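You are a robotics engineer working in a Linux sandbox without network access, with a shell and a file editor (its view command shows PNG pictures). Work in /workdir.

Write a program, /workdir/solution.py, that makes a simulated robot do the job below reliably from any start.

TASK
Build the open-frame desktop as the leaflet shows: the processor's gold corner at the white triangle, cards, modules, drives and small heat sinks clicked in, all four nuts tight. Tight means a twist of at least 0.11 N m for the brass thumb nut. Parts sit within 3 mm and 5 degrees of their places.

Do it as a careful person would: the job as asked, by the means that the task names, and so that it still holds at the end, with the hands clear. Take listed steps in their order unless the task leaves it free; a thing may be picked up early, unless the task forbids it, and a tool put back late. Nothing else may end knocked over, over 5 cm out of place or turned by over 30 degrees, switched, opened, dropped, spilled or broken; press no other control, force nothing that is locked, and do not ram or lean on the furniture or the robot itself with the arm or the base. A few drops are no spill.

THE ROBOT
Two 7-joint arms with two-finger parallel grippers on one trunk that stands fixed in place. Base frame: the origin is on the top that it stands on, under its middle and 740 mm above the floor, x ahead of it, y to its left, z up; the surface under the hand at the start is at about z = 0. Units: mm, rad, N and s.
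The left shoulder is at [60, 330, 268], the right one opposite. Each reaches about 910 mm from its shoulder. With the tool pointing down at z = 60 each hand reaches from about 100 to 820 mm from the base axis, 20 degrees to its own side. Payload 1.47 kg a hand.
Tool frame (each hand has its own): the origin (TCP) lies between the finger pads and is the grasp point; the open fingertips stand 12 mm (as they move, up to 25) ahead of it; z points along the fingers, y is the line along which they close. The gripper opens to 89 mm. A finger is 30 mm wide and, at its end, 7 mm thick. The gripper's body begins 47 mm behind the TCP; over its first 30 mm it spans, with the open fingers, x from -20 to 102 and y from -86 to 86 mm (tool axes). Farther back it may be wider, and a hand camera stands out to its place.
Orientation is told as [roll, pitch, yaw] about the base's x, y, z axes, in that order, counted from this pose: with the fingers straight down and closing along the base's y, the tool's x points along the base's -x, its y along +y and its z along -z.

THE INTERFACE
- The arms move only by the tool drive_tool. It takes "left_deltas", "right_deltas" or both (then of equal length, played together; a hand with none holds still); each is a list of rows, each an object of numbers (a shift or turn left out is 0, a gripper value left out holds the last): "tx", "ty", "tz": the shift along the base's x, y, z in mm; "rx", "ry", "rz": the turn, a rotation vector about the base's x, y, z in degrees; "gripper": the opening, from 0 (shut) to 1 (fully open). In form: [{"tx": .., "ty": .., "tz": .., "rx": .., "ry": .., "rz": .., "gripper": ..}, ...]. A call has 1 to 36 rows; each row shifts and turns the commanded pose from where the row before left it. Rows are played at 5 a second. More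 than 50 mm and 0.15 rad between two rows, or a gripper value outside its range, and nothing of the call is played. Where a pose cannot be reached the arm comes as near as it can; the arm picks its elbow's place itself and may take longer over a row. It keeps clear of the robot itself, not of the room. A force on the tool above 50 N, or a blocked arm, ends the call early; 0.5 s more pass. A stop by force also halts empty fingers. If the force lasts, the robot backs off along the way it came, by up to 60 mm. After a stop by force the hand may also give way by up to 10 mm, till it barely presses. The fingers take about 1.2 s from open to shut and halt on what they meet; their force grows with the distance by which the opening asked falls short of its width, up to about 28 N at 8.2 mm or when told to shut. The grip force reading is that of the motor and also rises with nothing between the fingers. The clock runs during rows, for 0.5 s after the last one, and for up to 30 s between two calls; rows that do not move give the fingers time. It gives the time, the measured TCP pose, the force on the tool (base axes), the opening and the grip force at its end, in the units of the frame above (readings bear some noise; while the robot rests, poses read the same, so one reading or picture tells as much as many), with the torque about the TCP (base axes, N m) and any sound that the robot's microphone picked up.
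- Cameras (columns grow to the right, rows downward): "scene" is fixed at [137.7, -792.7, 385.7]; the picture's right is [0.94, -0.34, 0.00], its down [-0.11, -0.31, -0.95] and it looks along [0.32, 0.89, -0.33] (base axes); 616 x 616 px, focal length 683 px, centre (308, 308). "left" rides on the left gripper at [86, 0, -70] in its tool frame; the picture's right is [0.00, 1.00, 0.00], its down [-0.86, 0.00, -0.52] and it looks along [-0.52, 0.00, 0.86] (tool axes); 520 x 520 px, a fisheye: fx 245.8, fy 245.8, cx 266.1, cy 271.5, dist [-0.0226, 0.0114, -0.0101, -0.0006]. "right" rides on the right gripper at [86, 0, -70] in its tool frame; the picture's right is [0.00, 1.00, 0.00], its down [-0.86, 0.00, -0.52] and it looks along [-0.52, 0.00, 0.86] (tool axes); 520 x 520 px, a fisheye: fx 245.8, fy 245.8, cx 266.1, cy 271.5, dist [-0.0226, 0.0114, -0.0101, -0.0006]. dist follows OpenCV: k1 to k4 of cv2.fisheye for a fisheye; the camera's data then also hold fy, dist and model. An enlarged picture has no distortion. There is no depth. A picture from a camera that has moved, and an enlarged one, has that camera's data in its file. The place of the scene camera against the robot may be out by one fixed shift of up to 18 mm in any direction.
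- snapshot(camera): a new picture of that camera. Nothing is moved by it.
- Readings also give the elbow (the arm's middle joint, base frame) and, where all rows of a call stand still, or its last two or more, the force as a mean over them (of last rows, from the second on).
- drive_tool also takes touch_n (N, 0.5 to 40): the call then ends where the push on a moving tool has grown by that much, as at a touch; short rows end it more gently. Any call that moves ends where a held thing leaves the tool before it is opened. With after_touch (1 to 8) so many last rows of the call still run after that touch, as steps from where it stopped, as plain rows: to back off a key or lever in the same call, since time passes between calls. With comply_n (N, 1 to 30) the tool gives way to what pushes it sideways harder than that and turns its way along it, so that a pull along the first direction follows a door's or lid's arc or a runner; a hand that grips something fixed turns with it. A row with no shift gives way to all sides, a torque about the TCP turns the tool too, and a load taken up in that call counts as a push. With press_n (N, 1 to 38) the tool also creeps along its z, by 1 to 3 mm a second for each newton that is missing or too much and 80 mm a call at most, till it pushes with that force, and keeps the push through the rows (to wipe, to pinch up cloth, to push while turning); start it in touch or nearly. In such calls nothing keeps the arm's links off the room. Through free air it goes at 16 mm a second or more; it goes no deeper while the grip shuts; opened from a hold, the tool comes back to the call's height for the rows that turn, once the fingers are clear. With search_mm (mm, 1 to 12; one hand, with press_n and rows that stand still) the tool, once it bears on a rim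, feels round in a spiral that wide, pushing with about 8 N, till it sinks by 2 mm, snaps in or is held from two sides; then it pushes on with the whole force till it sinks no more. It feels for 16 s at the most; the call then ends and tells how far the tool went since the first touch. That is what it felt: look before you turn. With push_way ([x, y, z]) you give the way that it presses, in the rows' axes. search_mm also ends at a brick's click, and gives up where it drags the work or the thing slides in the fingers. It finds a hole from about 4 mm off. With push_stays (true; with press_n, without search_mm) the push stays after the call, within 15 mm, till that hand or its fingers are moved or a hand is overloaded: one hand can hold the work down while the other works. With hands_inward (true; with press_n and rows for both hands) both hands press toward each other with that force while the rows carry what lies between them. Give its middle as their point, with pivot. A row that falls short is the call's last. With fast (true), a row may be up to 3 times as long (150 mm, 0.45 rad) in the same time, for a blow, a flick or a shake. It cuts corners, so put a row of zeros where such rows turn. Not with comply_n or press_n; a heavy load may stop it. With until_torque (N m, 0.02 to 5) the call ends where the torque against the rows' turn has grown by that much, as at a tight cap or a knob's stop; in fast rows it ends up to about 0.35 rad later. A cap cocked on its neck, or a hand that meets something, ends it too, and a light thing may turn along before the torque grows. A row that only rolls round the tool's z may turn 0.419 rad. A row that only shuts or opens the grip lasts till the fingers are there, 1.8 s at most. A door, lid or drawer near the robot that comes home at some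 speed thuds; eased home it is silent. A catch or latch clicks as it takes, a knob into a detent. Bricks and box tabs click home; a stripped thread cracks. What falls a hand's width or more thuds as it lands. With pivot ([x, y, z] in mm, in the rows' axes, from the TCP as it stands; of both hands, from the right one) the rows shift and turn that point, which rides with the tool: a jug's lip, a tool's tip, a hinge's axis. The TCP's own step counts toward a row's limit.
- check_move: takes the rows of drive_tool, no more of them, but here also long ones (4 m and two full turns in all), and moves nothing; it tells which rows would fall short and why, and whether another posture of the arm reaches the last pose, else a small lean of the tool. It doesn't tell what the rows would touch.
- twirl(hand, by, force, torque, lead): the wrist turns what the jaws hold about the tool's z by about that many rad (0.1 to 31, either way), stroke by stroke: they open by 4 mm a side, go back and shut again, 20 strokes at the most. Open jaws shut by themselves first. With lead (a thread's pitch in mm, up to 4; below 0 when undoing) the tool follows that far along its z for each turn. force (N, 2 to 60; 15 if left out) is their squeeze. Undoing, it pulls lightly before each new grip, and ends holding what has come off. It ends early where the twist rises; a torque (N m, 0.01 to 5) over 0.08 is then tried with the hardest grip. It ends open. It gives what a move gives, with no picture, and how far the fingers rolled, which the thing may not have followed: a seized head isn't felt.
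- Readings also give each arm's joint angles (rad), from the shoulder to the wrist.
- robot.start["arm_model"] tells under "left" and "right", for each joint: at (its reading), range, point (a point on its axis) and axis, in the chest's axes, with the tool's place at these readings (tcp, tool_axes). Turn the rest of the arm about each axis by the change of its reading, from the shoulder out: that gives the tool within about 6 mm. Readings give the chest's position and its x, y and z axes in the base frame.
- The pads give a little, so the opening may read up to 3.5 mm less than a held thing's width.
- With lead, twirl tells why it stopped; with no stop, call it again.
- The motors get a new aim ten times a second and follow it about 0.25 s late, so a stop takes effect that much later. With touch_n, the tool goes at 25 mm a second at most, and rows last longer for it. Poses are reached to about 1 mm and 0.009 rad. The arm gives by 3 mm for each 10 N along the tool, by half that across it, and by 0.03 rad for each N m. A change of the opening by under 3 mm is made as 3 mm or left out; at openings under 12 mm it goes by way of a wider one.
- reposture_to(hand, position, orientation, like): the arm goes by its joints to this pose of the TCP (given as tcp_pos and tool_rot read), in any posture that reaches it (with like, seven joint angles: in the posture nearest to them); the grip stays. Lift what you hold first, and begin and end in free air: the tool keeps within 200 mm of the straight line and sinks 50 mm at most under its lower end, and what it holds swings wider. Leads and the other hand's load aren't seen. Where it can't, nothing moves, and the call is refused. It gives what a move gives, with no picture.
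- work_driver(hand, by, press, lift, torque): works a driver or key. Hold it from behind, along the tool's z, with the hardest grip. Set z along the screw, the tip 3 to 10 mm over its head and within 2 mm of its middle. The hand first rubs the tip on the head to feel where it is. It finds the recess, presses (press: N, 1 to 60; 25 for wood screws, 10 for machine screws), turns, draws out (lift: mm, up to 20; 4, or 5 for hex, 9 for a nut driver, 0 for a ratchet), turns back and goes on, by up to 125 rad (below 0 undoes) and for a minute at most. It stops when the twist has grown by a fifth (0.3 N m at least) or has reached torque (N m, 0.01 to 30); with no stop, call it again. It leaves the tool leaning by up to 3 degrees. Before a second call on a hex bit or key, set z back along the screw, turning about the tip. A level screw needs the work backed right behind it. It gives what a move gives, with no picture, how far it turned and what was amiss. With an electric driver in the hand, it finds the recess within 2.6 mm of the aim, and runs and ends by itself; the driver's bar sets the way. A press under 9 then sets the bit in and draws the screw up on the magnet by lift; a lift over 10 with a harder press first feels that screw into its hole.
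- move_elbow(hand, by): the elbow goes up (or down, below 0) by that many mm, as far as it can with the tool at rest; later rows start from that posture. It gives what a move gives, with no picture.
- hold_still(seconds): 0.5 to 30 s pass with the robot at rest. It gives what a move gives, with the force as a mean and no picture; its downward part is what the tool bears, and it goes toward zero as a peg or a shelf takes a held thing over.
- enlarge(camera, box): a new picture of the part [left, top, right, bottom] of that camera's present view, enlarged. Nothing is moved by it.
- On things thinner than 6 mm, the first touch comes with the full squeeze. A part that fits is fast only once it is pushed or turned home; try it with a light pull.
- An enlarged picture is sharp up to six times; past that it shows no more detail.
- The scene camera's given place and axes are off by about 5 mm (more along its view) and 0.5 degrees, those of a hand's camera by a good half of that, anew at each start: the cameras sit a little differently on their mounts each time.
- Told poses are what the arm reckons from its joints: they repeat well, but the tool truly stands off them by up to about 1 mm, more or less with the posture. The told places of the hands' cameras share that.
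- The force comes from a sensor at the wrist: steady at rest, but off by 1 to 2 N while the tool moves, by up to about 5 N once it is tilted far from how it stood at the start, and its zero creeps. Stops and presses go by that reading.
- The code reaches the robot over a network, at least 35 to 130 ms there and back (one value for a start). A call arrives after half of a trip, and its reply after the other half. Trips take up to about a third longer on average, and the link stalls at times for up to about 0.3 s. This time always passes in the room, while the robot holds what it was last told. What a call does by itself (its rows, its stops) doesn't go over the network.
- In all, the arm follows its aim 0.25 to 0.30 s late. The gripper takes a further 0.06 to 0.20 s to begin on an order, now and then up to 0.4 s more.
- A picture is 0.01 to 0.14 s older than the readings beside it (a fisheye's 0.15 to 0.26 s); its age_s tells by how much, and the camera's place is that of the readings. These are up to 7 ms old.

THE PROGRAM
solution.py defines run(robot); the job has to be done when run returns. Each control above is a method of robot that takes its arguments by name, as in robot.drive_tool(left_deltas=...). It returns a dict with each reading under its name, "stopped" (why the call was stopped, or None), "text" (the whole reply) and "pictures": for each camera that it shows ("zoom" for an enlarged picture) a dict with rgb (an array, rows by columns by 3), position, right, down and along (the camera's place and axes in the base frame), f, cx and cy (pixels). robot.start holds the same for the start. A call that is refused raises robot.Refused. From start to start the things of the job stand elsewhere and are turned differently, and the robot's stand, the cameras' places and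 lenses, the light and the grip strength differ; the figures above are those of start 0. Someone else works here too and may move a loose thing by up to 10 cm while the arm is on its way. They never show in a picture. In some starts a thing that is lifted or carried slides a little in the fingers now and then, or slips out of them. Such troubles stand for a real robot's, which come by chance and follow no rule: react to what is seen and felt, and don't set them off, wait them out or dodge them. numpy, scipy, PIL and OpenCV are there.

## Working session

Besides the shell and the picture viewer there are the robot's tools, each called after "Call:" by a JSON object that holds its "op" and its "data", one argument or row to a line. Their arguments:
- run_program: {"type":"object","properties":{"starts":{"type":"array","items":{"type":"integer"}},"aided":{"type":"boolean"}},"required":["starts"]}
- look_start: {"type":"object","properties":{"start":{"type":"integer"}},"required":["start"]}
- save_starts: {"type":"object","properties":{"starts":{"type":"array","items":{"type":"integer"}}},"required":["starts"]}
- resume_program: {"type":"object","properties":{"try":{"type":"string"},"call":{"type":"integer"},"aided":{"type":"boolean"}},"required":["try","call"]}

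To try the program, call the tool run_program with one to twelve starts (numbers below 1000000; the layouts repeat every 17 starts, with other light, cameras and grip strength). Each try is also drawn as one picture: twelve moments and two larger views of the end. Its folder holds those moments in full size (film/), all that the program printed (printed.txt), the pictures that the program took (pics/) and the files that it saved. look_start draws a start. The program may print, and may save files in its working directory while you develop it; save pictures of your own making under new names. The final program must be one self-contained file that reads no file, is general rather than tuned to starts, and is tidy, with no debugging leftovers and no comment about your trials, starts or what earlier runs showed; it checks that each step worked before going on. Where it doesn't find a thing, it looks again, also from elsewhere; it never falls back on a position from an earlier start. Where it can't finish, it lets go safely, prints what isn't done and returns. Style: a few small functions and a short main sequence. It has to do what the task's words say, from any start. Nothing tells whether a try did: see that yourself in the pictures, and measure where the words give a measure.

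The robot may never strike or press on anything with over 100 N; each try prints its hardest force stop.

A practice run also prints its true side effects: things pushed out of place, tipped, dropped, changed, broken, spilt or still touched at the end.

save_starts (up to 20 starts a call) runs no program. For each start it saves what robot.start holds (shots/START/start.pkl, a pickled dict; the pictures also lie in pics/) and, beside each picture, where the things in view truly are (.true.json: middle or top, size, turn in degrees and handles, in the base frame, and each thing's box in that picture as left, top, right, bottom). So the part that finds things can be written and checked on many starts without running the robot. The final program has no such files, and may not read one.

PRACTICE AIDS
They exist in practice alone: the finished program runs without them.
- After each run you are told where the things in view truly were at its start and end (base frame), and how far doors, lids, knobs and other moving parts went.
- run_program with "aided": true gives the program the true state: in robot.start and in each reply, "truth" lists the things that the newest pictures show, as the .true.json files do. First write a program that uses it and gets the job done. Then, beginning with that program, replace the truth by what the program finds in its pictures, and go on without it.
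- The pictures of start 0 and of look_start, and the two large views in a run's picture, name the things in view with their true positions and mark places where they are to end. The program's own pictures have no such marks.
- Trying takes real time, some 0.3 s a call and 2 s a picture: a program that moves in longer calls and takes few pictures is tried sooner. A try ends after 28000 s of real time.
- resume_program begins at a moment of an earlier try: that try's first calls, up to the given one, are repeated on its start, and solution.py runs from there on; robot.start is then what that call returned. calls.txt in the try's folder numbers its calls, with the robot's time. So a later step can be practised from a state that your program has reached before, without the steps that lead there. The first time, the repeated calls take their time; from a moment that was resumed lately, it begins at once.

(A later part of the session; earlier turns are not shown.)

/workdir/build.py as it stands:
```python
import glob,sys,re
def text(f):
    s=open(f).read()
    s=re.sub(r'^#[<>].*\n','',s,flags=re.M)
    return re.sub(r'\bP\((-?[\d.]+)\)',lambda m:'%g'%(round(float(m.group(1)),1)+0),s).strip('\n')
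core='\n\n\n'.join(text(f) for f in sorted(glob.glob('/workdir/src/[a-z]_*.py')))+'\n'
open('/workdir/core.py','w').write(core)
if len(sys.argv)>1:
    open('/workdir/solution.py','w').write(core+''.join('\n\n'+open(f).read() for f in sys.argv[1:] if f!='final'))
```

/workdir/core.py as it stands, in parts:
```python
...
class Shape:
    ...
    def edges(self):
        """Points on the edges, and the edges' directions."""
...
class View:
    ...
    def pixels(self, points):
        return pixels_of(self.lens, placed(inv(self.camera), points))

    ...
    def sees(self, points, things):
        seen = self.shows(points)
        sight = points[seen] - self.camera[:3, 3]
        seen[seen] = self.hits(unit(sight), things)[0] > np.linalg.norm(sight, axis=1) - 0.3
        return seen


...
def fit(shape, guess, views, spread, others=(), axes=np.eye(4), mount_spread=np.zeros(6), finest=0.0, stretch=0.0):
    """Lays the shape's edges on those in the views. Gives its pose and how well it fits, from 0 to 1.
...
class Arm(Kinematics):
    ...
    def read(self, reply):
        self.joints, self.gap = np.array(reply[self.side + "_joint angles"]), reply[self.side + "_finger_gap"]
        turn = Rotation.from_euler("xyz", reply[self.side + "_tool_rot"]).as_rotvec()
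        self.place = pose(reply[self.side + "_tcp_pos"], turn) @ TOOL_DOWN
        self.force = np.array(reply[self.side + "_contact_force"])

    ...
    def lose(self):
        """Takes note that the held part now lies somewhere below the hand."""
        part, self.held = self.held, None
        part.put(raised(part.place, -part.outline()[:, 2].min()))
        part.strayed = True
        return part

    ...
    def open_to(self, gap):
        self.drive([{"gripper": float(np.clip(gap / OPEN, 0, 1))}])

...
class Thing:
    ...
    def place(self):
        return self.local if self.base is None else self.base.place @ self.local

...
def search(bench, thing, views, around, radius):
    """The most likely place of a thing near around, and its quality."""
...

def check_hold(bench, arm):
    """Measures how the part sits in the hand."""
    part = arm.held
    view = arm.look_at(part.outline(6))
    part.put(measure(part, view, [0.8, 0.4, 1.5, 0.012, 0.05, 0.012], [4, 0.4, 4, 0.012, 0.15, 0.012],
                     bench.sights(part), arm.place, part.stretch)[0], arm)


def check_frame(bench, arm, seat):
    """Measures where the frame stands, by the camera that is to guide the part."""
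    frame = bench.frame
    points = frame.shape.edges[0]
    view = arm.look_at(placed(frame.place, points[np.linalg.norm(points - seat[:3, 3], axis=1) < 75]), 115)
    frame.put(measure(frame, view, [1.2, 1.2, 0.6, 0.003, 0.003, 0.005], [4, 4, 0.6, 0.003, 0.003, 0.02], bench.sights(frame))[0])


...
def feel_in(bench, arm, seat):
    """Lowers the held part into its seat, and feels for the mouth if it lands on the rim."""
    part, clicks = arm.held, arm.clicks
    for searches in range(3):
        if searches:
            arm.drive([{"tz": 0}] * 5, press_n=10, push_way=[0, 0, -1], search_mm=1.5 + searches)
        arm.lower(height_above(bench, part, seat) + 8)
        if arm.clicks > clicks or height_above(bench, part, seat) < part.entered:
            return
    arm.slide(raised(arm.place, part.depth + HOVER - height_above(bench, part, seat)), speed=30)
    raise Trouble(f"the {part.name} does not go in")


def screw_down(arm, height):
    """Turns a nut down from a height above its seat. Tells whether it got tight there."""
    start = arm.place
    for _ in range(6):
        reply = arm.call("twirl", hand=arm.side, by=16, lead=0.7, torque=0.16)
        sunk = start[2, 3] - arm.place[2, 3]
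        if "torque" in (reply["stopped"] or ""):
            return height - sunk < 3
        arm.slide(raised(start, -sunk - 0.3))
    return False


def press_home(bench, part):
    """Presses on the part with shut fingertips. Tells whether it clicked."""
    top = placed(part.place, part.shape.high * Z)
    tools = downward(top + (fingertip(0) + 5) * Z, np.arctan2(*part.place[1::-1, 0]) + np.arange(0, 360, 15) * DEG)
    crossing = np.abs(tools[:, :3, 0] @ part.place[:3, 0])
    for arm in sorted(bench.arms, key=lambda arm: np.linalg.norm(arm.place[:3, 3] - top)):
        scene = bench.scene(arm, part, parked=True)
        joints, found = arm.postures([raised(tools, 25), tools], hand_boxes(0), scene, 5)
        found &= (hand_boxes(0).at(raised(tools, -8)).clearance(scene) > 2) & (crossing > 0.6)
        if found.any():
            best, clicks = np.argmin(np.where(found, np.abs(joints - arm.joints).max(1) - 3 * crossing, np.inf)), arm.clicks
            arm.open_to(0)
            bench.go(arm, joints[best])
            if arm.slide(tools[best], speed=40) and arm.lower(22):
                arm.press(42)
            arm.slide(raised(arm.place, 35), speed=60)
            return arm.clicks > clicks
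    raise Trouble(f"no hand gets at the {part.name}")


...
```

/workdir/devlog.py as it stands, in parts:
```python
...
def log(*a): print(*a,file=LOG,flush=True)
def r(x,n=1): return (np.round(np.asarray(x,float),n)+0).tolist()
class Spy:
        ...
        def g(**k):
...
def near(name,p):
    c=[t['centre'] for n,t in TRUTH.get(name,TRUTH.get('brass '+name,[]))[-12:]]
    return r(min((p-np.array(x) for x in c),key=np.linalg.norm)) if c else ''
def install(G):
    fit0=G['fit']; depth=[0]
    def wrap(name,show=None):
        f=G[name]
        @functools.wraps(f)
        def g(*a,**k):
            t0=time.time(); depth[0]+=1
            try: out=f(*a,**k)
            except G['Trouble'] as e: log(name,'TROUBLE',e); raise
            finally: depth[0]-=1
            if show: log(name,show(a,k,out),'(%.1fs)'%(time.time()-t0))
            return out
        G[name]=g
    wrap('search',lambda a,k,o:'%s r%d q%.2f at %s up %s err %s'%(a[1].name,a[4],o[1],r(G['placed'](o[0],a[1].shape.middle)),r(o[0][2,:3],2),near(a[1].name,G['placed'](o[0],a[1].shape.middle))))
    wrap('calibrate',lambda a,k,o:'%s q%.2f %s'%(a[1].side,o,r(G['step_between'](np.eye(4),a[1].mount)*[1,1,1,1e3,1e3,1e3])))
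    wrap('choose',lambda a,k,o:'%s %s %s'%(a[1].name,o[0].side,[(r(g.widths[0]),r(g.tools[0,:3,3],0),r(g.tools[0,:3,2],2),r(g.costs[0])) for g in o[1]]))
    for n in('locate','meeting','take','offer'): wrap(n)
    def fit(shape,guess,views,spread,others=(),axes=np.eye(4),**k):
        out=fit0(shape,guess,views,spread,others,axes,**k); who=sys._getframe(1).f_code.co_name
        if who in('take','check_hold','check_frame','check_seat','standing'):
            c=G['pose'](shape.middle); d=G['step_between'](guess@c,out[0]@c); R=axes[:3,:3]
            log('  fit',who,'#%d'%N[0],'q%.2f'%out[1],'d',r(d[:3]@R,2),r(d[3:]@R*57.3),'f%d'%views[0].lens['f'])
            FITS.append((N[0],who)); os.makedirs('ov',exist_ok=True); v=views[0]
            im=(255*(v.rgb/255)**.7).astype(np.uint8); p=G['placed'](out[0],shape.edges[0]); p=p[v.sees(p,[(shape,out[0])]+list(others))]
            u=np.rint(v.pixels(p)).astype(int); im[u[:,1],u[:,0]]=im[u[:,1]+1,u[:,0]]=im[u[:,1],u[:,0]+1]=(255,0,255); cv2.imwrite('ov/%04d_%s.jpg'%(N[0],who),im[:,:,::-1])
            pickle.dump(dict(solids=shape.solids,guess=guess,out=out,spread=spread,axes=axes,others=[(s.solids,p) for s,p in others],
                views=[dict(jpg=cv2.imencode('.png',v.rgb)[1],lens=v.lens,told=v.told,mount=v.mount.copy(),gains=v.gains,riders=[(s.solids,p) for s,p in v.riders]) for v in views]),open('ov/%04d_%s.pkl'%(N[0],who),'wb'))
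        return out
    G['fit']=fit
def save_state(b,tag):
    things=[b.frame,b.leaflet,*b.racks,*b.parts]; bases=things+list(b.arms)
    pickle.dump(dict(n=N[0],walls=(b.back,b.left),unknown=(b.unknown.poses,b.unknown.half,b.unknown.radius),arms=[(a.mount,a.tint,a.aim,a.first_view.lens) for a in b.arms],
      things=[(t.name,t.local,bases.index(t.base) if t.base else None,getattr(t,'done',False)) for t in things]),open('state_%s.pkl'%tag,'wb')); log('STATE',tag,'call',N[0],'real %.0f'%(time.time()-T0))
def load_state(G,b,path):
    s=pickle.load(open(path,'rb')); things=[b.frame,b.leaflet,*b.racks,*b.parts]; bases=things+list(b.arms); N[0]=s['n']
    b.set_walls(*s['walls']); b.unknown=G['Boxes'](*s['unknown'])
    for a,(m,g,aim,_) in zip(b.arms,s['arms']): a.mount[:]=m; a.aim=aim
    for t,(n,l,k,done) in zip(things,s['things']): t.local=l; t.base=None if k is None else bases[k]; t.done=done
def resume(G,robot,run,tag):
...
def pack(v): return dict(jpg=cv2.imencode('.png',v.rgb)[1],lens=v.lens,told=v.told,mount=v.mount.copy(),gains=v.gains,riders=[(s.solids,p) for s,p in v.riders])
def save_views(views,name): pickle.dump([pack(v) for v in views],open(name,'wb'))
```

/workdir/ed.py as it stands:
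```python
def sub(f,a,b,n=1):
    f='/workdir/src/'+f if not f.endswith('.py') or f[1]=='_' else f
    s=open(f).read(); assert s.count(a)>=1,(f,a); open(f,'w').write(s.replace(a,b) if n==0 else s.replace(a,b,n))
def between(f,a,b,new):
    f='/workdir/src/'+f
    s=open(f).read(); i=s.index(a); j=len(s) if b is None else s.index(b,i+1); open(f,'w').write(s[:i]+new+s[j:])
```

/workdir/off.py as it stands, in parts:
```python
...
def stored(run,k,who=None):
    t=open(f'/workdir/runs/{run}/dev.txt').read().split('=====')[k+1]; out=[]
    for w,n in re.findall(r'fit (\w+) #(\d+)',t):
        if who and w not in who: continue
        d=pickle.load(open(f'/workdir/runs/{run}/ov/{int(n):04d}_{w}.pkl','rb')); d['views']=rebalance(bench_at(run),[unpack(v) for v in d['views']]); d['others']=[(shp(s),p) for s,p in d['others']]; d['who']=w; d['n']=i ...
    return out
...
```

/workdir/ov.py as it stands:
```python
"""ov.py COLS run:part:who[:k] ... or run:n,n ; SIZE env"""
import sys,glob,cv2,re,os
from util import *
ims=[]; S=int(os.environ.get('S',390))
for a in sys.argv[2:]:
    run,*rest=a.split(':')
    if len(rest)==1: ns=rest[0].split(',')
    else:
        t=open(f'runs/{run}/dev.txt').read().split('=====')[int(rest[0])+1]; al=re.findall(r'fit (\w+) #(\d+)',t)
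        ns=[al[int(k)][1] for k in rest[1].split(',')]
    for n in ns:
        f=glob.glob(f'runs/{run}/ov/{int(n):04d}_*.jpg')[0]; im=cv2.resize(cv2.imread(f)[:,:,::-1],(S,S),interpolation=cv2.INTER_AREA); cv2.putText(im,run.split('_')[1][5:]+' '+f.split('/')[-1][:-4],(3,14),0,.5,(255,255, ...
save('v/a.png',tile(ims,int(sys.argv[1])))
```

```bash
cd /workdir; export OMP_NUM_THREADS=1 OPENBLAS_NUM_THREADS=1; sleep 45; tail -qn1 o1.txt o2.txt; python3 t7.py card,power,coin,regul,flash 0 2 4 6 8 10 12 14 16 > o1.txt 2>&1 & python3 t7.py card,power,coin,regul,flash 1 3 5 7 9 11 13 15 > o2.txt 2>&1; wait; cat o1.txt o2.txt | sort -n
```

```text
16 pro 48 chi 66 reg 62!4 coo 76 fan 50 thu 76 thu 77 thu 72 thu 69 mem 39 mem 39 pow 35 fla 49 coi 42 net 58 gra 61 ora 34 tea 51 pur 42 63s
1 pro 51 chi 63 reg 46 coo 70 fan 43 thu 75 thu 75 thu 72 thu 66 mem 40 mem 50 pow 31/31 fla 48 coi 41 net 56 gra 68 ora 33 tea 46 pur 41 60s
0 reg[Lw22 l0 c0.9>Rw56 l0 c0.6] pow[Rw52 l7 c1.8>Lw13 l0 c0.6] fla[Lw6 l0 c1.1 l0 c1.6] coi[Lw3 l0 c1.8 l0 c2.3] net[Lw22 l8 c1.7>Rw11 l0 c1.0] gra[Lw15 l1 c0.9 l0 c1.7] 11s
1 reg[Lw22 l0 c1.0>Rw56 l0 c0.5] pow[Rw52 l1 c1.2 l0 c1.9] fla[Lw6 l0 c1.1 l0 c1.6] coi[Lw3 l2 c1.9 l0 c2.4] net[Lw22 l15 c1.9>Rw24 l30 c2.8] gra[Lw48 l1 c1.2>Rw15 l30 c2.9] 11s
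2 reg[Rw22 l0 c1.0>Lw56 l0 c0.6] pow[Rw52 l0 c1.2 l0 c2.0] fla[Lw6 l1 c1.1 l0 c1.6] coi[Lw3 l4 c1.9 l0 c2.4] net[Lw11 l1 c1.2 l0 c2.1] gra[Lw48 l4 c1.2>Rw15 l0 c1.8] 7s
3 reg[Lw22 l0 c0.8>Rw56 l0 c0.6] pow[Rw52 l0 c1.2 l0 c2.0] fla[Rw6 l2 c1.1 l0 c1.7] coi[Lw3 l2 c2.0 l0 c2.6] net[Lw22 l14 c1.7>Rw11 l0 c1.0] gra[Lw15 l1 c0.9 l0 c1.7] 7s
4 reg[Lw56 l0 c1.0 l0 c1.6] pow[Rw52 l0 c1.2 l0 c2.0] fla[Lw6 l1 c1.1 l0 c1.6] coi[Lw3 l2 c1.9 l0 c2.4] net[Lw62 l25 c4.0>Rw11 l0 c1.0] gra[Lw48 l1 c1.2>Rw15 l0 c1.8] 5s
5 reg[Lw22 l0 c1.0>Rw56 l0 c0.6] pow[Rw42 l8 c2.4>Lw13 l15 c1.6] fla[Rw6 l2 c1.1 l0 c1.7] coi[Rw3 l2 c1.9 l0 c2.5] net[Lw24 l1 c2.0 l0 c3.5] gra[Lw15 l1 c0.9 l0 c1.7] 7s
6 reg[Lw22 l0 c0.8>Rw56 l0 c0.6] pow[Rw52 l0 c1.2 l0 c1.9] fla[Lw6 l1 c1.1 l0 c1.6] coi[Lw3 l4 c1.9 l0 c2.4] net[Lw22 l24 c2.7>Rw11 l15 c1.6] gra[Lw62 l19 c1.6>Rw15 l0 c1.3] 9s
7 reg[Lw22 l0 c0.8>Rw56 l0 c0.6] pow[Lw42 l1 c1.1>Rw52 l0 c0.8] fla[Rw6 l0 c1.1 l0 c1.7] coi[Rw3 l2 c1.9 l0 c2.5] net[Lw22 l12 c1.7>Rw11 l0 c1.0] gra[Lw48 l4 c1.4>Rw15 l0 c1.8] 10s
8 reg[Lw22 l0 c0.9>Rw56 l0 c0.6] pow[Rw52 l0 c1.1 l0 c1.9] fla[Lw6 l1 c1.1 l0 c1.5] coi[Lw3 l30 c5.5 l30 c7.4] net[Lw24 l47 c4.4 l45 c8.7] gra[Lw15 l2 c0.9 l0 c1.7] 8s
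9 reg[Lw22 l0 c0.9>Rw56 l0 c0.6] pow[Rw42 l2 c1.6>Lw52 l0 c0.8] fla[Rw6 l1 c1.1 l0 c1.7] coi[Rw3 l3 c1.9 l0 c2.5] net[FAIL no grip gets] gra[Lw15 l1 c0.9 l0 c1.7] 8s
10 reg[Rw56 l0 c1.0 l0 c1.6] pow[Rw52 l0 c1.2 l0 c2.0] fla[Rw6 l2 c1.1 l0 c1.6] coi[Rw3 l2 c1.9 l0 c2.4] net[Lw2 l15 c2.1 l15 c3.5] gra[Lw15 l1 c0.9 l0 c2.1] 3s
11 reg[Lw16 l0 c1.5 l0 c2.6] pow[Rw52 l1 c1.2 l0 c1.9] fla[Rw6 l1 c1.1 l0 c1.7] coi[Rw3 l2 c1.9 l0 c2.5] gra[Lw15 l1 c0.9 l0 c1.7] net[Lw24 l1 c1.5>Rw2 l30 c2.7] 5s
12 reg[Rw56 l0 c1.0 l0 c1.5] pow[Rw52 l1 c1.2 l0 c2.0] fla[Lw6 l1 c1.1 l0 c1.6] coi[Lw3 l2 c1.9 l0 c2.4] net[Lw24 l1 c1.1>Rw2 l0 c0.9] gra[Lw15 l60 c3.5>Rw15 l15 c2.1] 6s
13 reg[Lw22 l0 c0.8>Rw56 l0 c0.7] pow[Rw52 l9 c1.6>Lw13 l0 c0.5] fla[Rw6 l0 c1.1 l0 c1.7] coi[Rw3 l2 c1.8 l0 c2.4] net[Lw22 l10 c1.9>Rw11 l0 c1.1] gra[Lw15 l1 c0.9 l0 c1.9] 8s
14 reg[Rw22 l0 c1.0>Lw56 l0 c0.6] pow[Lw42 l3 c1.5>Rw52 l0 c0.8] fla[Rw6 l0 c1.1 l0 c1.7] coi[Rw3 l4 c2.0 l0 c2.6] gra[Lw15 l1 c0.8 l0 c1.7] net[Lw24 l3 c1.6>Rw2 l0 c0.6] 10s
15 reg[Lw22 l0 c0.8>Rw56 l0 c0.6] pow[Rw52 l1 c1.2 l0 c2.0] fla[Rw6 l1 c1.1 l0 c1.7] coi[Lw3 l0 c1.8 l0 c2.3] net[Lw11 l10 c1.6 l0 c2.6] gra[Lw48 l2 c1.3>Rw15 l0 c1.8] 8s
16 reg[Lw22 l0 c0.8>Rw56 l0 c0.6] pow[Rw52 l1 c1.2 l0 c2.0] fla[Lw6 l1 c1.1 l0 c1.6] coi[Lw3 l5 c2.0 l0 c2.5] net[FAIL no grip gets] gra[Lw48 l1 c1.2>Rw15 l0 c1.8] 6s
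```

```bash
cd /workdir; cat > exp.py <<'E'
import sys; sys.path.insert(0,'/workdir')
import devlog
_run=run
def run(robot):
    devlog.install(globals()); devlog.install_work(globals())
    _run(devlog.Spy(robot))
E
python3 - <<'E'
from ed import *
sub('devlog.py',"for n in('locate','meeting','take','offer'): wrap(n)","for n in('locate','meeting','take','offer','lay_down'): wrap(n)\n    wrap('press_home',lambda a,k,o:'PRESSED %s'%o); wrap('screw_down',lambda a,k,o:'SCREWED %s from %.1f'%(o,a[1]))")
s=open('devlog.py').read()
i=s.index("    def fit(shape,guess"); j=s.index('def save_state')
s=s[:i]+'''    m0=G['measure']
    def measure(thing,view,spread,wide,others,axes=np.eye(4),stretch=0.):
        shape,guess=thing.shape,thing.place; out=m0(thing,view,spread,wide,others,axes,stretch); who=sys._getframe(1).f_code.co_name
        c=G['pose'](shape.middle); d=G['step_between'](guess@c,out[0]@c); R=axes[:3,:3]; v=view
        log('  fit',who,'#%d'%N[0],'q%.2f'%out[1],'d',r(d[:3]@R,2),r(d[3:]@R*57.3),'f%d'%v.lens['f'],'err',near(thing.name,(out[0]@c)[:3,3]))
        os.makedirs('ov',exist_ok=True)
        im=(255*(v.rgb/255)**.7).astype(np.uint8); p=G['placed'](out[0],shape.edges[0]); p=p[v.sees(p,[(shape,out[0])]+list(others))]
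        u=np.rint(v.pixels(p)).astype(int); im[u[:,1],u[:,0]]=im[u[:,1]+1,u[:,0]]=im[u[:,1],u[:,0]+1]=(255,0,255); cv2.imwrite('ov/%04d_%s.jpg'%(N[0],who),im[:,:,::-1])
        pickle.dump(dict(solids=shape.solids,guess=guess,out=out,spread=spread,axes=axes,others=[(s.solids,p) for s,p in others],views=[pack(v)]),open('ov/%04d_%s.pkl'%(N[0],who),'wb'))
        return out
    G['measure']=measure
def install_work(G):
    i0,h0,s0,f0=G['install'],G['height_above'],G['survey'],G['find_parts']
    def install(bench,part):
        k=bench.parts.index(part); log('=====',k,part.name); save_state(bench,k); i0(bench,part)
        log('RESULT',part.done); failed=not part.done; part.done=True
        if failed:
            print('FAILED',part.name)
            for a in bench.arms:
                if a.held: a.lose(); a.open_to(89)
    def height_above(bench,part,seat):
        d=G['step_between'](bench.frame.place@seat,part.place); log('HEIGHT',sys._getframe(1).f_code.co_name[:4],r(d[:3]@bench.frame.place[:3,:3],1)); return h0(bench,part,seat)
    def survey(bench): s0(bench); save_state(bench,'survey'); log('walls',bench.back,bench.left)
    def find_parts(bench,views): save_views(views,'views.pkl'); f0(bench,views)
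    def say(*a): log('SAY',*a); print(*a)
    G.update(install=install,height_above=height_above,survey=survey,find_parts=find_parts,print=say)
'''+s[j:]
s=s.replace("getattr(t,'done',False)) for t in things]","(getattr(t,'done',False),getattr(t,'strayed',False))) for t in things]").replace("t.done=done","t.done,t.strayed=done")
s=s.replace("    for a,(m,g,aim,_) in zip(b.arms,s['arms']): a.mount[:]=m; a.aim=aim","    for a,(m,g,aim,_) in zip(b.arms,s['arms']): a.mount[:]=m; a.aim=aim")
open('devlog.py','w').write(s)
E
cat > lg.py <<'E'
"""lg.py RUN [part indices] [-v] [-b]: compact view of dev.txt (-b: only parts with trouble)"""
import sys,re,glob
verbose='-v' in sys.argv; idx=[int(a) for a in sys.argv[2:] if a[0]!='-']
for f in sorted(glob.glob(f'/workdir/runs/{sys.argv[1]}{"" if "start" in sys.argv[1] else "*"}/dev.txt')):
  print('##',f.split('/')[-2])
  for t in open(f).read().split('=====')[1:]:
    L=t.splitlines(); out=[]; k=int(L[0].split()[0])
    if idx and k not in idx: continue
    if '-b' in sys.argv and 'SAY' not in t.replace('SAY The desk','') and 'RESULT True' in t and 'heard\': \'t' not in t: continue
    if verbose:
        print('\n'.join(l[:200].replace(', ',',').replace("the force on the tool changed by as much as was asked;",'touch') for l in L if (not ' repos ' in l or 'stopped' in l or 'heard' in l) and ' hold_ ' not in l)); continue
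    for l in L[1:]:
        w=l.split()
        if l.startswith('STATE'): out.append('@'+w[3])
        elif l.startswith('  fit'): out.append('%s%s:%.1f'%({'take':'T','check_hold':'h','check_frame':'f'}.get(w[1],'s'),w[3][2:],sum(x*x for x in eval(re.search(r'd (\[.*?\])',l).group(1)))**.5))
        elif l.startswith('search') and 'TROUBLE' not in l: out.append('S'+re.search(r'r(\d+) q(\S+)',l).group(1)+'q'+re.search(r' q\d(\S+)',l).group(1))
        elif l.startswith('choose') and 'TROUBLE' not in l: m=re.search(r'(left|right) (\[.*\])',l); g=eval(m.group(2)); out.append(m.group(1)[0].upper()+str([x[0] for x in g]).replace(' ','')) if g[0][3] else None
        elif l.startswith('HEIGHT'): z='z%s'%eval(re.search(r'\[.*?\]',l).group(0))[2]; out.append(z) if z!=out[-1] else None
        elif l.startswith(('press_home','screw_down')) and 'TROUBLE' not in l: out.append(w[1][0]+w[2][0])
        elif l.startswith(('SAY','RESULT F')): out.append('{'+l.split(': ')[-1][:70]+'}')
        elif 'heard' in l and 'TEXT' not in l: out.append('<'+re.search(r"'heard': '(.*?)'",l).group(1)+'>')
        elif 'search_mm' in l: out.append('~')
        elif 'passed its limit' in l or 'left the' in l or 'REFUSED' in l or 'blocked' in l: out.append('!'+l.strip()[:12]+l[-50:])
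    print(L[0].strip()[:9],*out)
E
python3 - <<'E'
s=open('/workdir/ov.py').read().replace("t=open(f'runs/{run}/dev.txt').read().split('=====')[int(rest[0])+1]","t=[x for x in open(f'runs/{run}/dev.txt').read().split('=====')[1:] if x.split()[0]==rest[0]][0]")
open('/workdir/ov.py','w').write(s)
s=open('/workdir/off.py').read().replace("t=open(f'/workdir/runs/{run}/dev.txt').read().split('=====')[k+1]","t=[x for x in open(f'/workdir/runs/{run}/dev.txt').read().split('=====')[1:] if x.split()[0]==str(k)][0]")
open('/workdir/off.py','w').write(s)
E
python3 build.py exp.py; python3 -c "import solution"; python3 -m pyflakes core.py 2>/dev/null; df -h /workdir | tail -1
```

```text
/dev/vda        252G  3.9G   78G   5% /
```

Call:
{"op": "run_program", "data": {
  "starts": [34,36,39,44,46,47],
  "aided": true
}}

```text
start 34: the program ran to its end; ended at 2172 s after 1046 calls; force stops 0; side effects: none; picture: runs/018_start34/film.png
truly, at the start (base frame, mm): computer frame middle [381.0, 117.0, 40.0], turned -89.0 degrees; processor middle [445.0, -188.0, 20.0], turned -96.0 degrees; processor cooler middle [129.0, 39.0, 13.0], turned -136.0 degrees; cooler fan middle [125.0, -197.0, 8.0], turned -49.0 degrees; network card middle [368.0, 556.0, 11.0], turned 95.0 degrees; graphics card middle [343.0, 457.0, 44.0], turned -90.0 degrees; memory stick middle [345.0, 409.0, 26.0], turned -90.0 degrees; memory stick middle [345.0, 365.0, 26.0], turned -90.0 degrees; teal disk drive middle [516.0, -328.0, 61.0], turned -96.0 degrees; orange disk drive middle [472.0, -323.0, 61.0], turned -96.0 degrees; purple disk drive middle [427.0, -319.0, 61.0], turned -96.0 degrees; power module middle [561.0, -247.0, 11.0], turned -26.0 degrees; flash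 module middle [519.0, -205.0, 30.0], turned -96.0 degrees; chipset heat sink middle [302.0, -256.0, 7.0], turned -180.0 degrees; regulator heat sink middle [346.0, -322.0, 8.0], turned -111.0 degrees; brass thumb nut middle [352.0, -105.0, 6.0], turned 155.0 degrees
truly, at the end (base frame, mm): computer frame middle [380.0, 117.0, 40.0], turned -89.0 degrees; processor middle [405.0, 120.0, 28.0], turned -89.0 degrees; processor cooler middle [405.0, 120.0, 43.0], turned -89.0 degrees; cooler fan middle [406.0, 120.0, 64.0], turned -89.0 degrees; network card middle [440.0, 274.0, 60.0], turned -89.0 degrees; graphics card middle [422.0, 229.0, 60.0], turned -89.0 degrees; memory stick middle [405.0, 183.0, 42.0], turned -89.0 degrees; memory stick middle [406.0, 57.0, 42.0], turned -89.0 degrees; teal disk drive middle [397.0, -14.0, 71.0], turned -90.0 degrees; orange disk drive middle [352.0, -15.0, 71.0], turned 91.0 degrees; purple disk drive middle [442.0, -13.0, 71.0], turned -89.0 degrees; power module middle [293.0, 60.0, 45.0], turned 91.0 degrees; flash module middle [291.0, 194.0, 46.0], turned -88.0 degrees; chipset heat sink middle [292.0, 120.0, 29.0], turned -89.0 degrees; regulator heat sink middle [460.0, 121.0, 33.0], turned -89.0 degrees; brass thumb nut middle [381.0, 95.0, 77.0], turned 25.0 degrees
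power module: the power module does not go in
power module: the power module does not go in
The desktop is built.

start 36: the program ran to its end; ended at 2467 s after 1274 calls; force stops 0; side effects: none; picture: runs/018_start36/film.png
truly, at the start (base frame, mm): computer frame middle [375.0, 140.0, 40.0], turned -90.0 degrees; processor middle [449.0, -175.0, 20.0], turned -84.0 degrees; processor cooler middle [323.0, -92.0, 13.0], turned 160.0 degrees; cooler fan middle [309.0, -223.0, 8.0], turned -89.0 degrees; network card middle [256.0, 507.0, 44.0], turned -101.0 degrees; graphics card middle [352.0, 459.0, 11.0], turned 16.0 degrees; memory stick middle [224.0, 417.0, 26.0], turned -101.0 degrees; memory stick middle [216.0, 373.0, 26.0], turned -101.0 degrees; teal disk drive middle [548.0, -297.0, 61.0], turned -84.0 degrees; orange disk drive middle [503.0, -302.0, 61.0], turned -84.0 degrees; purple disk drive middle [459.0, -307.0, 61.0], turned -84.0 degrees; power module middle [525.0, -222.0, 29.0], turned -84.0 degrees; flash module middle [525.0, -177.0, 30.0], turned -84.0 degrees; coin cell middle [519.0, -132.0, 18.0], turned -84.0 degrees; chipset heat sink middle [117.0, -242.0, 7.0], turned -120.0 degrees; regulator heat sink middle [367.0, -346.0, 8.0], turned 148.0 degrees
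truly, at the end (base frame, mm): computer frame middle [375.0, 140.0, 40.0], turned -90.0 degrees; processor middle [400.0, 142.0, 28.0], turned -90.0 degrees; processor cooler middle [401.0, 142.0, 43.0], turned -90.0 degrees; cooler fan middle [400.0, 143.0, 64.0], turned 0.0 degrees; network card middle [437.0, 296.0, 60.0], turned -90.0 degrees; graphics card middle [419.0, 252.0, 60.0], turned -90.0 degrees; memory stick middle [401.0, 206.0, 42.0], turned -90.0 degrees; memory stick middle [400.0, 80.0, 42.0], turned -90.0 degrees; teal disk drive middle [390.0, 9.0, 71.0], turned 90.0 degrees; orange disk drive middle [345.0, 9.0, 71.0], turned 90.0 degrees; purple disk drive middle [435.0, 8.0, 71.0], turned -90.0 degrees; power module middle [287.0, 84.0, 45.0], turned -90.0 degrees; flash module middle [288.0, 218.0, 46.0], turned -90.0 degrees; coin cell middle [287.0, 282.0, 34.0], turned -90.0 degrees; chipset heat sink middle [287.0, 144.0, 29.0], turned 180.0 degrees; regulator heat sink middle [455.0, 142.0, 33.0], turned -90.0 degrees
regulator heat sink: the regulator heat sink is not home
graphics card: the graphics card is not home
purple disk drive: the purple disk drive does not go in
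purple disk drive: the purple disk drive does not go in
The desktop is built.

start 39: the program ran to its end; ended at 4237 s after 1705 calls; force stops 1, the hardest at 50 N; side effects: pressed on window frame with the arm or base; picture: runs/018_start39/film.png
truly, at the start (base frame, mm): computer frame middle [296.0, 230.0, 40.0], turned -87.0 degrees; processor middle [447.0, -81.0, 20.0], turned -87.0 degrees; processor cooler middle [336.0, -149.0, 13.0], turned -86.0 degrees; cooler fan middle [133.0, -199.0, 8.0], turned 121.0 degrees; network card middle [470.0, 629.0, 44.0], turned -90.0 degrees; graphics card middle [454.0, 582.0, 44.0], turned -91.0 degrees; memory stick middle [455.0, 535.0, 26.0], turned -90.0 degrees; memory stick middle [455.0, 491.0, 26.0], turned -90.0 degrees; teal disk drive middle [540.0, -208.0, 61.0], turned -87.0 degrees; orange disk drive middle [495.0, -210.0, 61.0], turned -87.0 degrees; purple disk drive middle [450.0, -213.0, 61.0], turned -87.0 degrees; power module middle [576.0, -150.0, 10.0], turned 43.0 degrees; flash module middle [522.0, -87.0, 30.0], turned -87.0 degrees; coin cell middle [519.0, -42.0, 18.0], turned -87.0 degrees; chipset heat sink middle [249.0, -253.0, 7.0], turned 57.0 degrees; regulator heat sink middle [369.0, -252.0, 8.0], turned -147.0 degrees
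truly, at the end (base frame, mm): computer frame middle [294.0, 230.0, 40.0], turned -87.0 degrees; processor middle [319.0, 234.0, 28.0], turned -87.0 degrees; processor cooler middle [319.0, 234.0, 43.0], turned -87.0 degrees; cooler fan middle [319.0, 234.0, 64.0], turned 93.0 degrees; network card middle [349.0, 389.0, 60.0], turned -87.0 degrees; graphics card middle [333.0, 344.0, 60.0], turned -87.0 degrees; memory stick middle [316.0, 297.0, 42.0], turned -87.0 degrees; memory stick middle [322.0, 172.0, 42.0], turned -87.0 degrees; teal disk drive middle [314.0, 125.0, 75.0], turned -87.0 degrees; orange disk drive middle [493.0, -217.0, 73.0], turned -87.0 degrees; purple disk drive middle [360.0, 102.0, 71.0], turned -87.0 degrees; power module middle [208.0, 170.0, 46.0], turned 93.0 degrees; flash module middle [203.0, 304.0, 46.0], turned -87.0 degrees; coin cell middle [199.0, 368.0, 34.0], turned -88.0 degrees; chipset heat sink middle [206.0, 230.0, 29.0], turned 3.0 degrees; regulator heat sink middle [374.0, 237.0, 33.0], turned 92.0 degrees
regulator heat sink: the regulator heat sink is not home
regulator heat sink: the regulator heat sink is no longer where it was
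power module: the power module does not go in
power module: the power module does not go in
power module: the power module does not go in
power module: the power module does not go in
orange disk drive: the orange disk drive slipped out of the fingers
orange disk drive: no grip gets the orange disk drive into its place
orange disk drive: the fingers missed the orange disk drive
orange disk drive: no grip gets the orange disk drive into its place
orange disk drive: no grip gets the orange disk drive into its place
orange disk drive: no grip gets the orange disk drive into its place
orange disk drive: no grip gets the orange disk drive into its place
FAILED orange disk drive
teal disk drive: the teal disk drive does not go in
teal disk drive: the teal disk drive is not home
teal disk drive: the fingers missed the teal disk drive
teal disk drive: the fingers missed the teal disk drive
teal disk drive: the fingers missed the teal disk drive
teal disk drive: the fingers missed the teal disk drive
teal disk drive: reposture_to was refused: it found no way there; nothing moved
FAILED teal disk drive
The desktop is built.

start 44: the program ran to its end; ended at 2704 s after 1329 calls; force stops 3, the hardest at 81 N; side effects: none; picture: runs/018_start44/film.png
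truly, at the start (base frame, mm): computer frame middle [299.0, 92.0, 40.0], turned -3.0 degrees; processor middle [426.0, -243.0, 20.0], turned -87.0 degrees; processor cooler middle [338.0, -158.0, 13.0], turned -78.0 degrees; cooler fan middle [470.0, -129.0, 8.0], turned -90.0 degrees; network card middle [427.0, 446.0, 44.0], turned -90.0 degrees; graphics card middle [412.0, 399.0, 44.0], turned -90.0 degrees; memory stick middle [413.0, 351.0, 26.0], turned -90.0 degrees; memory stick middle [413.0, 307.0, 26.0], turned -90.0 degrees; teal disk drive middle [518.0, -370.0, 61.0], turned -87.0 degrees; orange disk drive middle [473.0, -373.0, 61.0], turned -87.0 degrees; purple disk drive middle [428.0, -375.0, 61.0], turned -87.0 degrees; power module middle [499.0, -294.0, 29.0], turned -87.0 degrees; flash module middle [501.0, -249.0, 30.0], turned -87.0 degrees; coin cell middle [498.0, -204.0, 18.0], turned -87.0 degrees; chipset heat sink middle [186.0, -388.0, 7.0], turned -4.0 degrees; regulator heat sink middle [309.0, -335.0, 11.0], turned -63.0 degrees
truly, at the end (base frame, mm): computer frame middle [304.0, 100.0, 40.0], turned 0.0 degrees; processor middle [301.0, 126.0, 28.0], turned 0.0 degrees; processor cooler middle [301.0, 126.0, 43.0], turned 0.0 degrees; cooler fan middle [301.0, 126.0, 64.0], turned 0.0 degrees; network card middle [148.0, 162.0, 60.0], turned 0.0 degrees; graphics card middle [192.0, 144.0, 60.0], turned 0.0 degrees; memory stick middle [238.0, 125.0, 42.0], turned 180.0 degrees; memory stick middle [364.0, 125.0, 42.0], turned 180.0 degrees; teal disk drive middle [435.0, 115.0, 71.0], turned 0.0 degrees; orange disk drive middle [435.0, 70.0, 71.0], turned 0.0 degrees; purple disk drive middle [435.0, 160.0, 71.0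], turned 0.0 degrees; power module middle [361.0, 12.0, 45.0], turned 180.0 degrees; flash module middle [351.0, -62.0, 9.0], turned -35.0 degrees; coin cell middle [280.0, -73.0, 18.0], turned -2.0 degrees; chipset heat sink middle [300.0, 12.0, 29.0], turned 90.0 degrees; regulator heat sink middle [301.0, 180.0, 33.0], turned 0.0 degrees
chipset heat sink: the fingers missed the chipset heat sink
flash module: the flash module does not go in
flash module: the flash module does not go in
flash module: the fingers missed the flash module
flash module: stopped (right hand): the force on the tool passed its limit at 81 N (the readings are from after the stop); the commanded pose is now the measured one
flash module: stopped (right hand): the force on the tool passed its limit at 53 N (the readings are from after the stop); the commanded pose is now the measured one
flash module: stopped (right hand): the force on the tool passed its limit at 58 N (the readings are from after the stop); the commanded pose is now the measured one
flash module: the flash module is no longer where it was
FAILED flash module
coin cell: the coin cell is no longer where it was
coin cell: the fingers missed the coin cell
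coin cell: the coin cell is no longer where it was
coin cell: the fingers missed the coin cell
coin cell: the coin cell is no longer where it was
coin cell: the fingers missed the coin cell
coin cell: the coin cell is no longer where it was
FAILED coin cell
teal disk drive: the teal disk drive does not go in
The desktop is built.

start 46: the program crashed; ended at 1461 s after 546 calls; force stops 0; side effects: none; picture: runs/018_start46/film.png
truly, at the start (base frame, mm): computer frame middle [292.0, 115.0, 40.0], turned 10.0 degrees; processor middle [437.0, -163.0, 20.0], turned -94.0 degrees; processor cooler middle [598.0, -244.0, 13.0], turned 3.0 degrees; cooler fan middle [293.0, -227.0, 8.0], turned 85.0 degrees; network card middle [527.0, 491.0, 8.0], turned -72.0 degrees; graphics card middle [252.0, 418.0, 44.0], turned -97.0 degrees; memory stick middle [248.0, 371.0, 26.0], turned -97.0 degrees; memory stick middle [243.0, 327.0, 26.0], turned -97.0 degrees; teal disk drive middle [513.0, -300.0, 61.0], turned -94.0 degrees; orange disk drive middle [468.0, -297.0, 61.0], turned -94.0 degrees; purple disk drive middle [424.0, -295.0, 61.0], turned -94.0 degrees; power module middle [503.0, -222.0, 29.0], turned -94.0 degrees; flash module middle [511.0, -178.0, 30.0], turned -94.0 degrees; coin cell middle [513.0, -133.0, 18.0], turned -94.0 degrees; chipset heat sink middle [146.0, -277.0, 7.0], turned -148.0 degrees; regulator heat sink middle [364.0, -256.0, 11.0], turned -74.0 degrees
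truly, at the end (base frame, mm): computer frame middle [292.0, 116.0, 40.0], turned 10.0 degrees; processor middle [285.0, 140.0, 28.0], turned 10.0 degrees; processor cooler middle [285.0, 140.0, 43.0], turned 10.0 degrees; cooler fan middle [285.0, 140.0, 64.0], turned 100.0 degrees; network card middle [527.0, 491.0, 8.0], turned -72.0 degrees; graphics card middle [252.0, 419.0, 44.0], turned -97.0 degrees; memory stick middle [248.0, 371.0, 26.0], turned -97.0 degrees; memory stick middle [260.0, 314.0, 36.0], turned -81.0 degrees; teal disk drive middle [513.0, -300.0, 61.0], turned -94.0 degrees; orange disk drive middle [468.0, -297.0, 61.0], turned -94.0 degrees; purple disk drive middle [424.0, -295.0, 61.0], turned -94.0 degrees; power module middle [503.0, -222.0, 29.0], turned -94.0 degrees; flash module middle [511.0, -178.0, 30.0], turned -94.0 degrees; coin cell middle [513.0, -133.0, 18.0], turned -94.0 degrees; chipset heat sink middle [303.0, 28.0, 29.0], turned 100.0 degrees; regulator heat sink middle [275.0, 194.0, 33.0], turned 10.0 degrees
Traceback (most recent call last):
  File "solution.py", line 1684, in run
    _run(devlog.Spy(robot))
    ~~~~^^^^^^^^^^^^^^^^^^^
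  File "solution.py", line 1665, in run
    install(bench, part)
    ~~~~~~~^^^^^^^^^^^^^
  File "/workdir/devlog.py", line 62, in install
    k=bench.parts.index(part); log('=====',k,part.name); save_state(bench,k); i0(bench,part)
                                                                              ~~^^^^^^^^^^^^
  File "solution.py", line 1643, in install
    set_in(bench, part.base)
    ~~~~~~^^^^^^^^^^^^^^^^^^
  File "solution.py", line 1620, in set_in
    seat, width = offer(bench, arm), arm.gap
                  ~~~~~^^^^^^^^^^^^
  File "/workdir/devlog.py", line 37, in g
    try: out=f(*a,**k)
             ~^^^^^^^^
  File "solution.py", line 1566, in offer
    check_hold(bench, arm)
    ~~~~~~~~~~^^^^^^^^^^^^
  File "solution.py", line 1487, in check_hold
    view = arm.look_at(part.outline(6))
                       ^^^^^^^^^^^^
AttributeError: 'NoneType' object has no attribute 'outline'

start 47: the program crashed; ended at 207 s after 109 calls; force stops 0; side effects: none; picture: runs/018_start47/film.png
truly, at the start (base frame, mm): computer frame middle [310.0, 138.0, 40.0], turned 86.0 degrees; processor middle [451.0, -178.0, 20.0], turned -78.0 degrees; processor cooler middle [176.0, -115.0, 13.0], turned 41.0 degrees; cooler fan middle [330.0, -200.0, 8.0], turned -95.0 degrees; network card middle [393.0, 555.0, 11.0], turned 90.0 degrees; graphics card middle [343.0, 457.0, 44.0], turned -90.0 degrees; memory stick middle [345.0, 409.0, 26.0], turned -90.0 degrees; memory stick middle [345.0, 365.0, 26.0], turned -90.0 degrees; teal disk drive middle [561.0, -290.0, 61.0], turned -78.0 degrees; orange disk drive middle [517.0, -299.0, 61.0], turned -78.0 degrees; purple disk drive middle [473.0, -308.0, 61.0], turned -78.0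 degrees; power module middle [579.0, -197.0, 9.0], turned 12.0 degrees; flash module middle [526.0, -173.0, 30.0], turned -78.0 degrees; coin cell middle [516.0, -129.0, 18.0], turned -78.0 degrees; chipset heat sink middle [152.0, -294.0, 7.0], turned -36.0 degrees; regulator heat sink middle [217.0, -319.0, 8.0], turned 96.0 degrees
truly, at the end (base frame, mm): computer frame middle [310.0, 138.0, 40.0], turned 86.0 degrees; processor middle [354.0, 46.0, 27.0], turned 41.0 degrees; processor cooler middle [176.0, -115.0, 13.0], turned 41.0 degrees; cooler fan middle [330.0, -200.0, 8.0], turned -95.0 degrees; network card middle [393.0, 555.0, 11.0], turned 90.0 degrees; graphics card middle [343.0, 457.0, 44.0], turned -90.0 degrees; memory stick middle [345.0, 409.0, 26.0], turned -90.0 degrees; memory stick middle [345.0, 365.0, 26.0], turned -90.0 degrees; teal disk drive middle [561.0, -290.0, 61.0], turned -78.0 degrees; orange disk drive middle [517.0, -299.0, 61.0], turned -78.0 degrees; purple disk drive middle [473.0, -308.0, 61.0], turned -78.0 degrees; power module middle [579.0, -197.0, 9.0], turned 12.0 degrees; flash module middle [526.0, -173.0, 30.0], turned -78.0 degrees; coin cell middle [516.0, -129.0, 18.0], turned -78.0 degrees; chipset heat sink middle [152.0, -294.0, 7.0], turned -36.0 degrees; regulator heat sink middle [217.0, -319.0, 8.0], turned 96.0 degrees
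Traceback (most recent call last):
  File "solution.py", line 1684, in run
    _run(devlog.Spy(robot))
    ~~~~^^^^^^^^^^^^^^^^^^^
  File "solution.py", line 1665, in run
    install(bench, part)
    ~~~~~~~^^^^^^^^^^^^^
  File "/workdir/devlog.py", line 62, in install
    k=bench.parts.index(part); log('=====',k,part.name); save_state(bench,k); i0(bench,part)
                                                                              ~~^^^^^^^^^^^^
  File "solution.py", line 1643, in install
    set_in(bench, part.base)
    ~~~~~~^^^^^^^^^^^^^^^^^^
  File "solution.py", line 1620, in set_in
    seat, width = offer(bench, arm), arm.gap
                  ~~~~~^^^^^^^^^^^^
  File "/workdir/devlog.py", line 37, in g
    try: out=f(*a,**k)
             ~^^^^^^^^
  File "solution.py", line 1566, in offer
    check_hold(bench, arm)
    ~~~~~~~~~~^^^^^^^^^^^^
  File "solution.py", line 1487, in check_hold
    view = arm.look_at(part.outline(6))
                       ^^^^^^^^^^^^
AttributeError: 'NoneType' object has no attribute 'outline'
```

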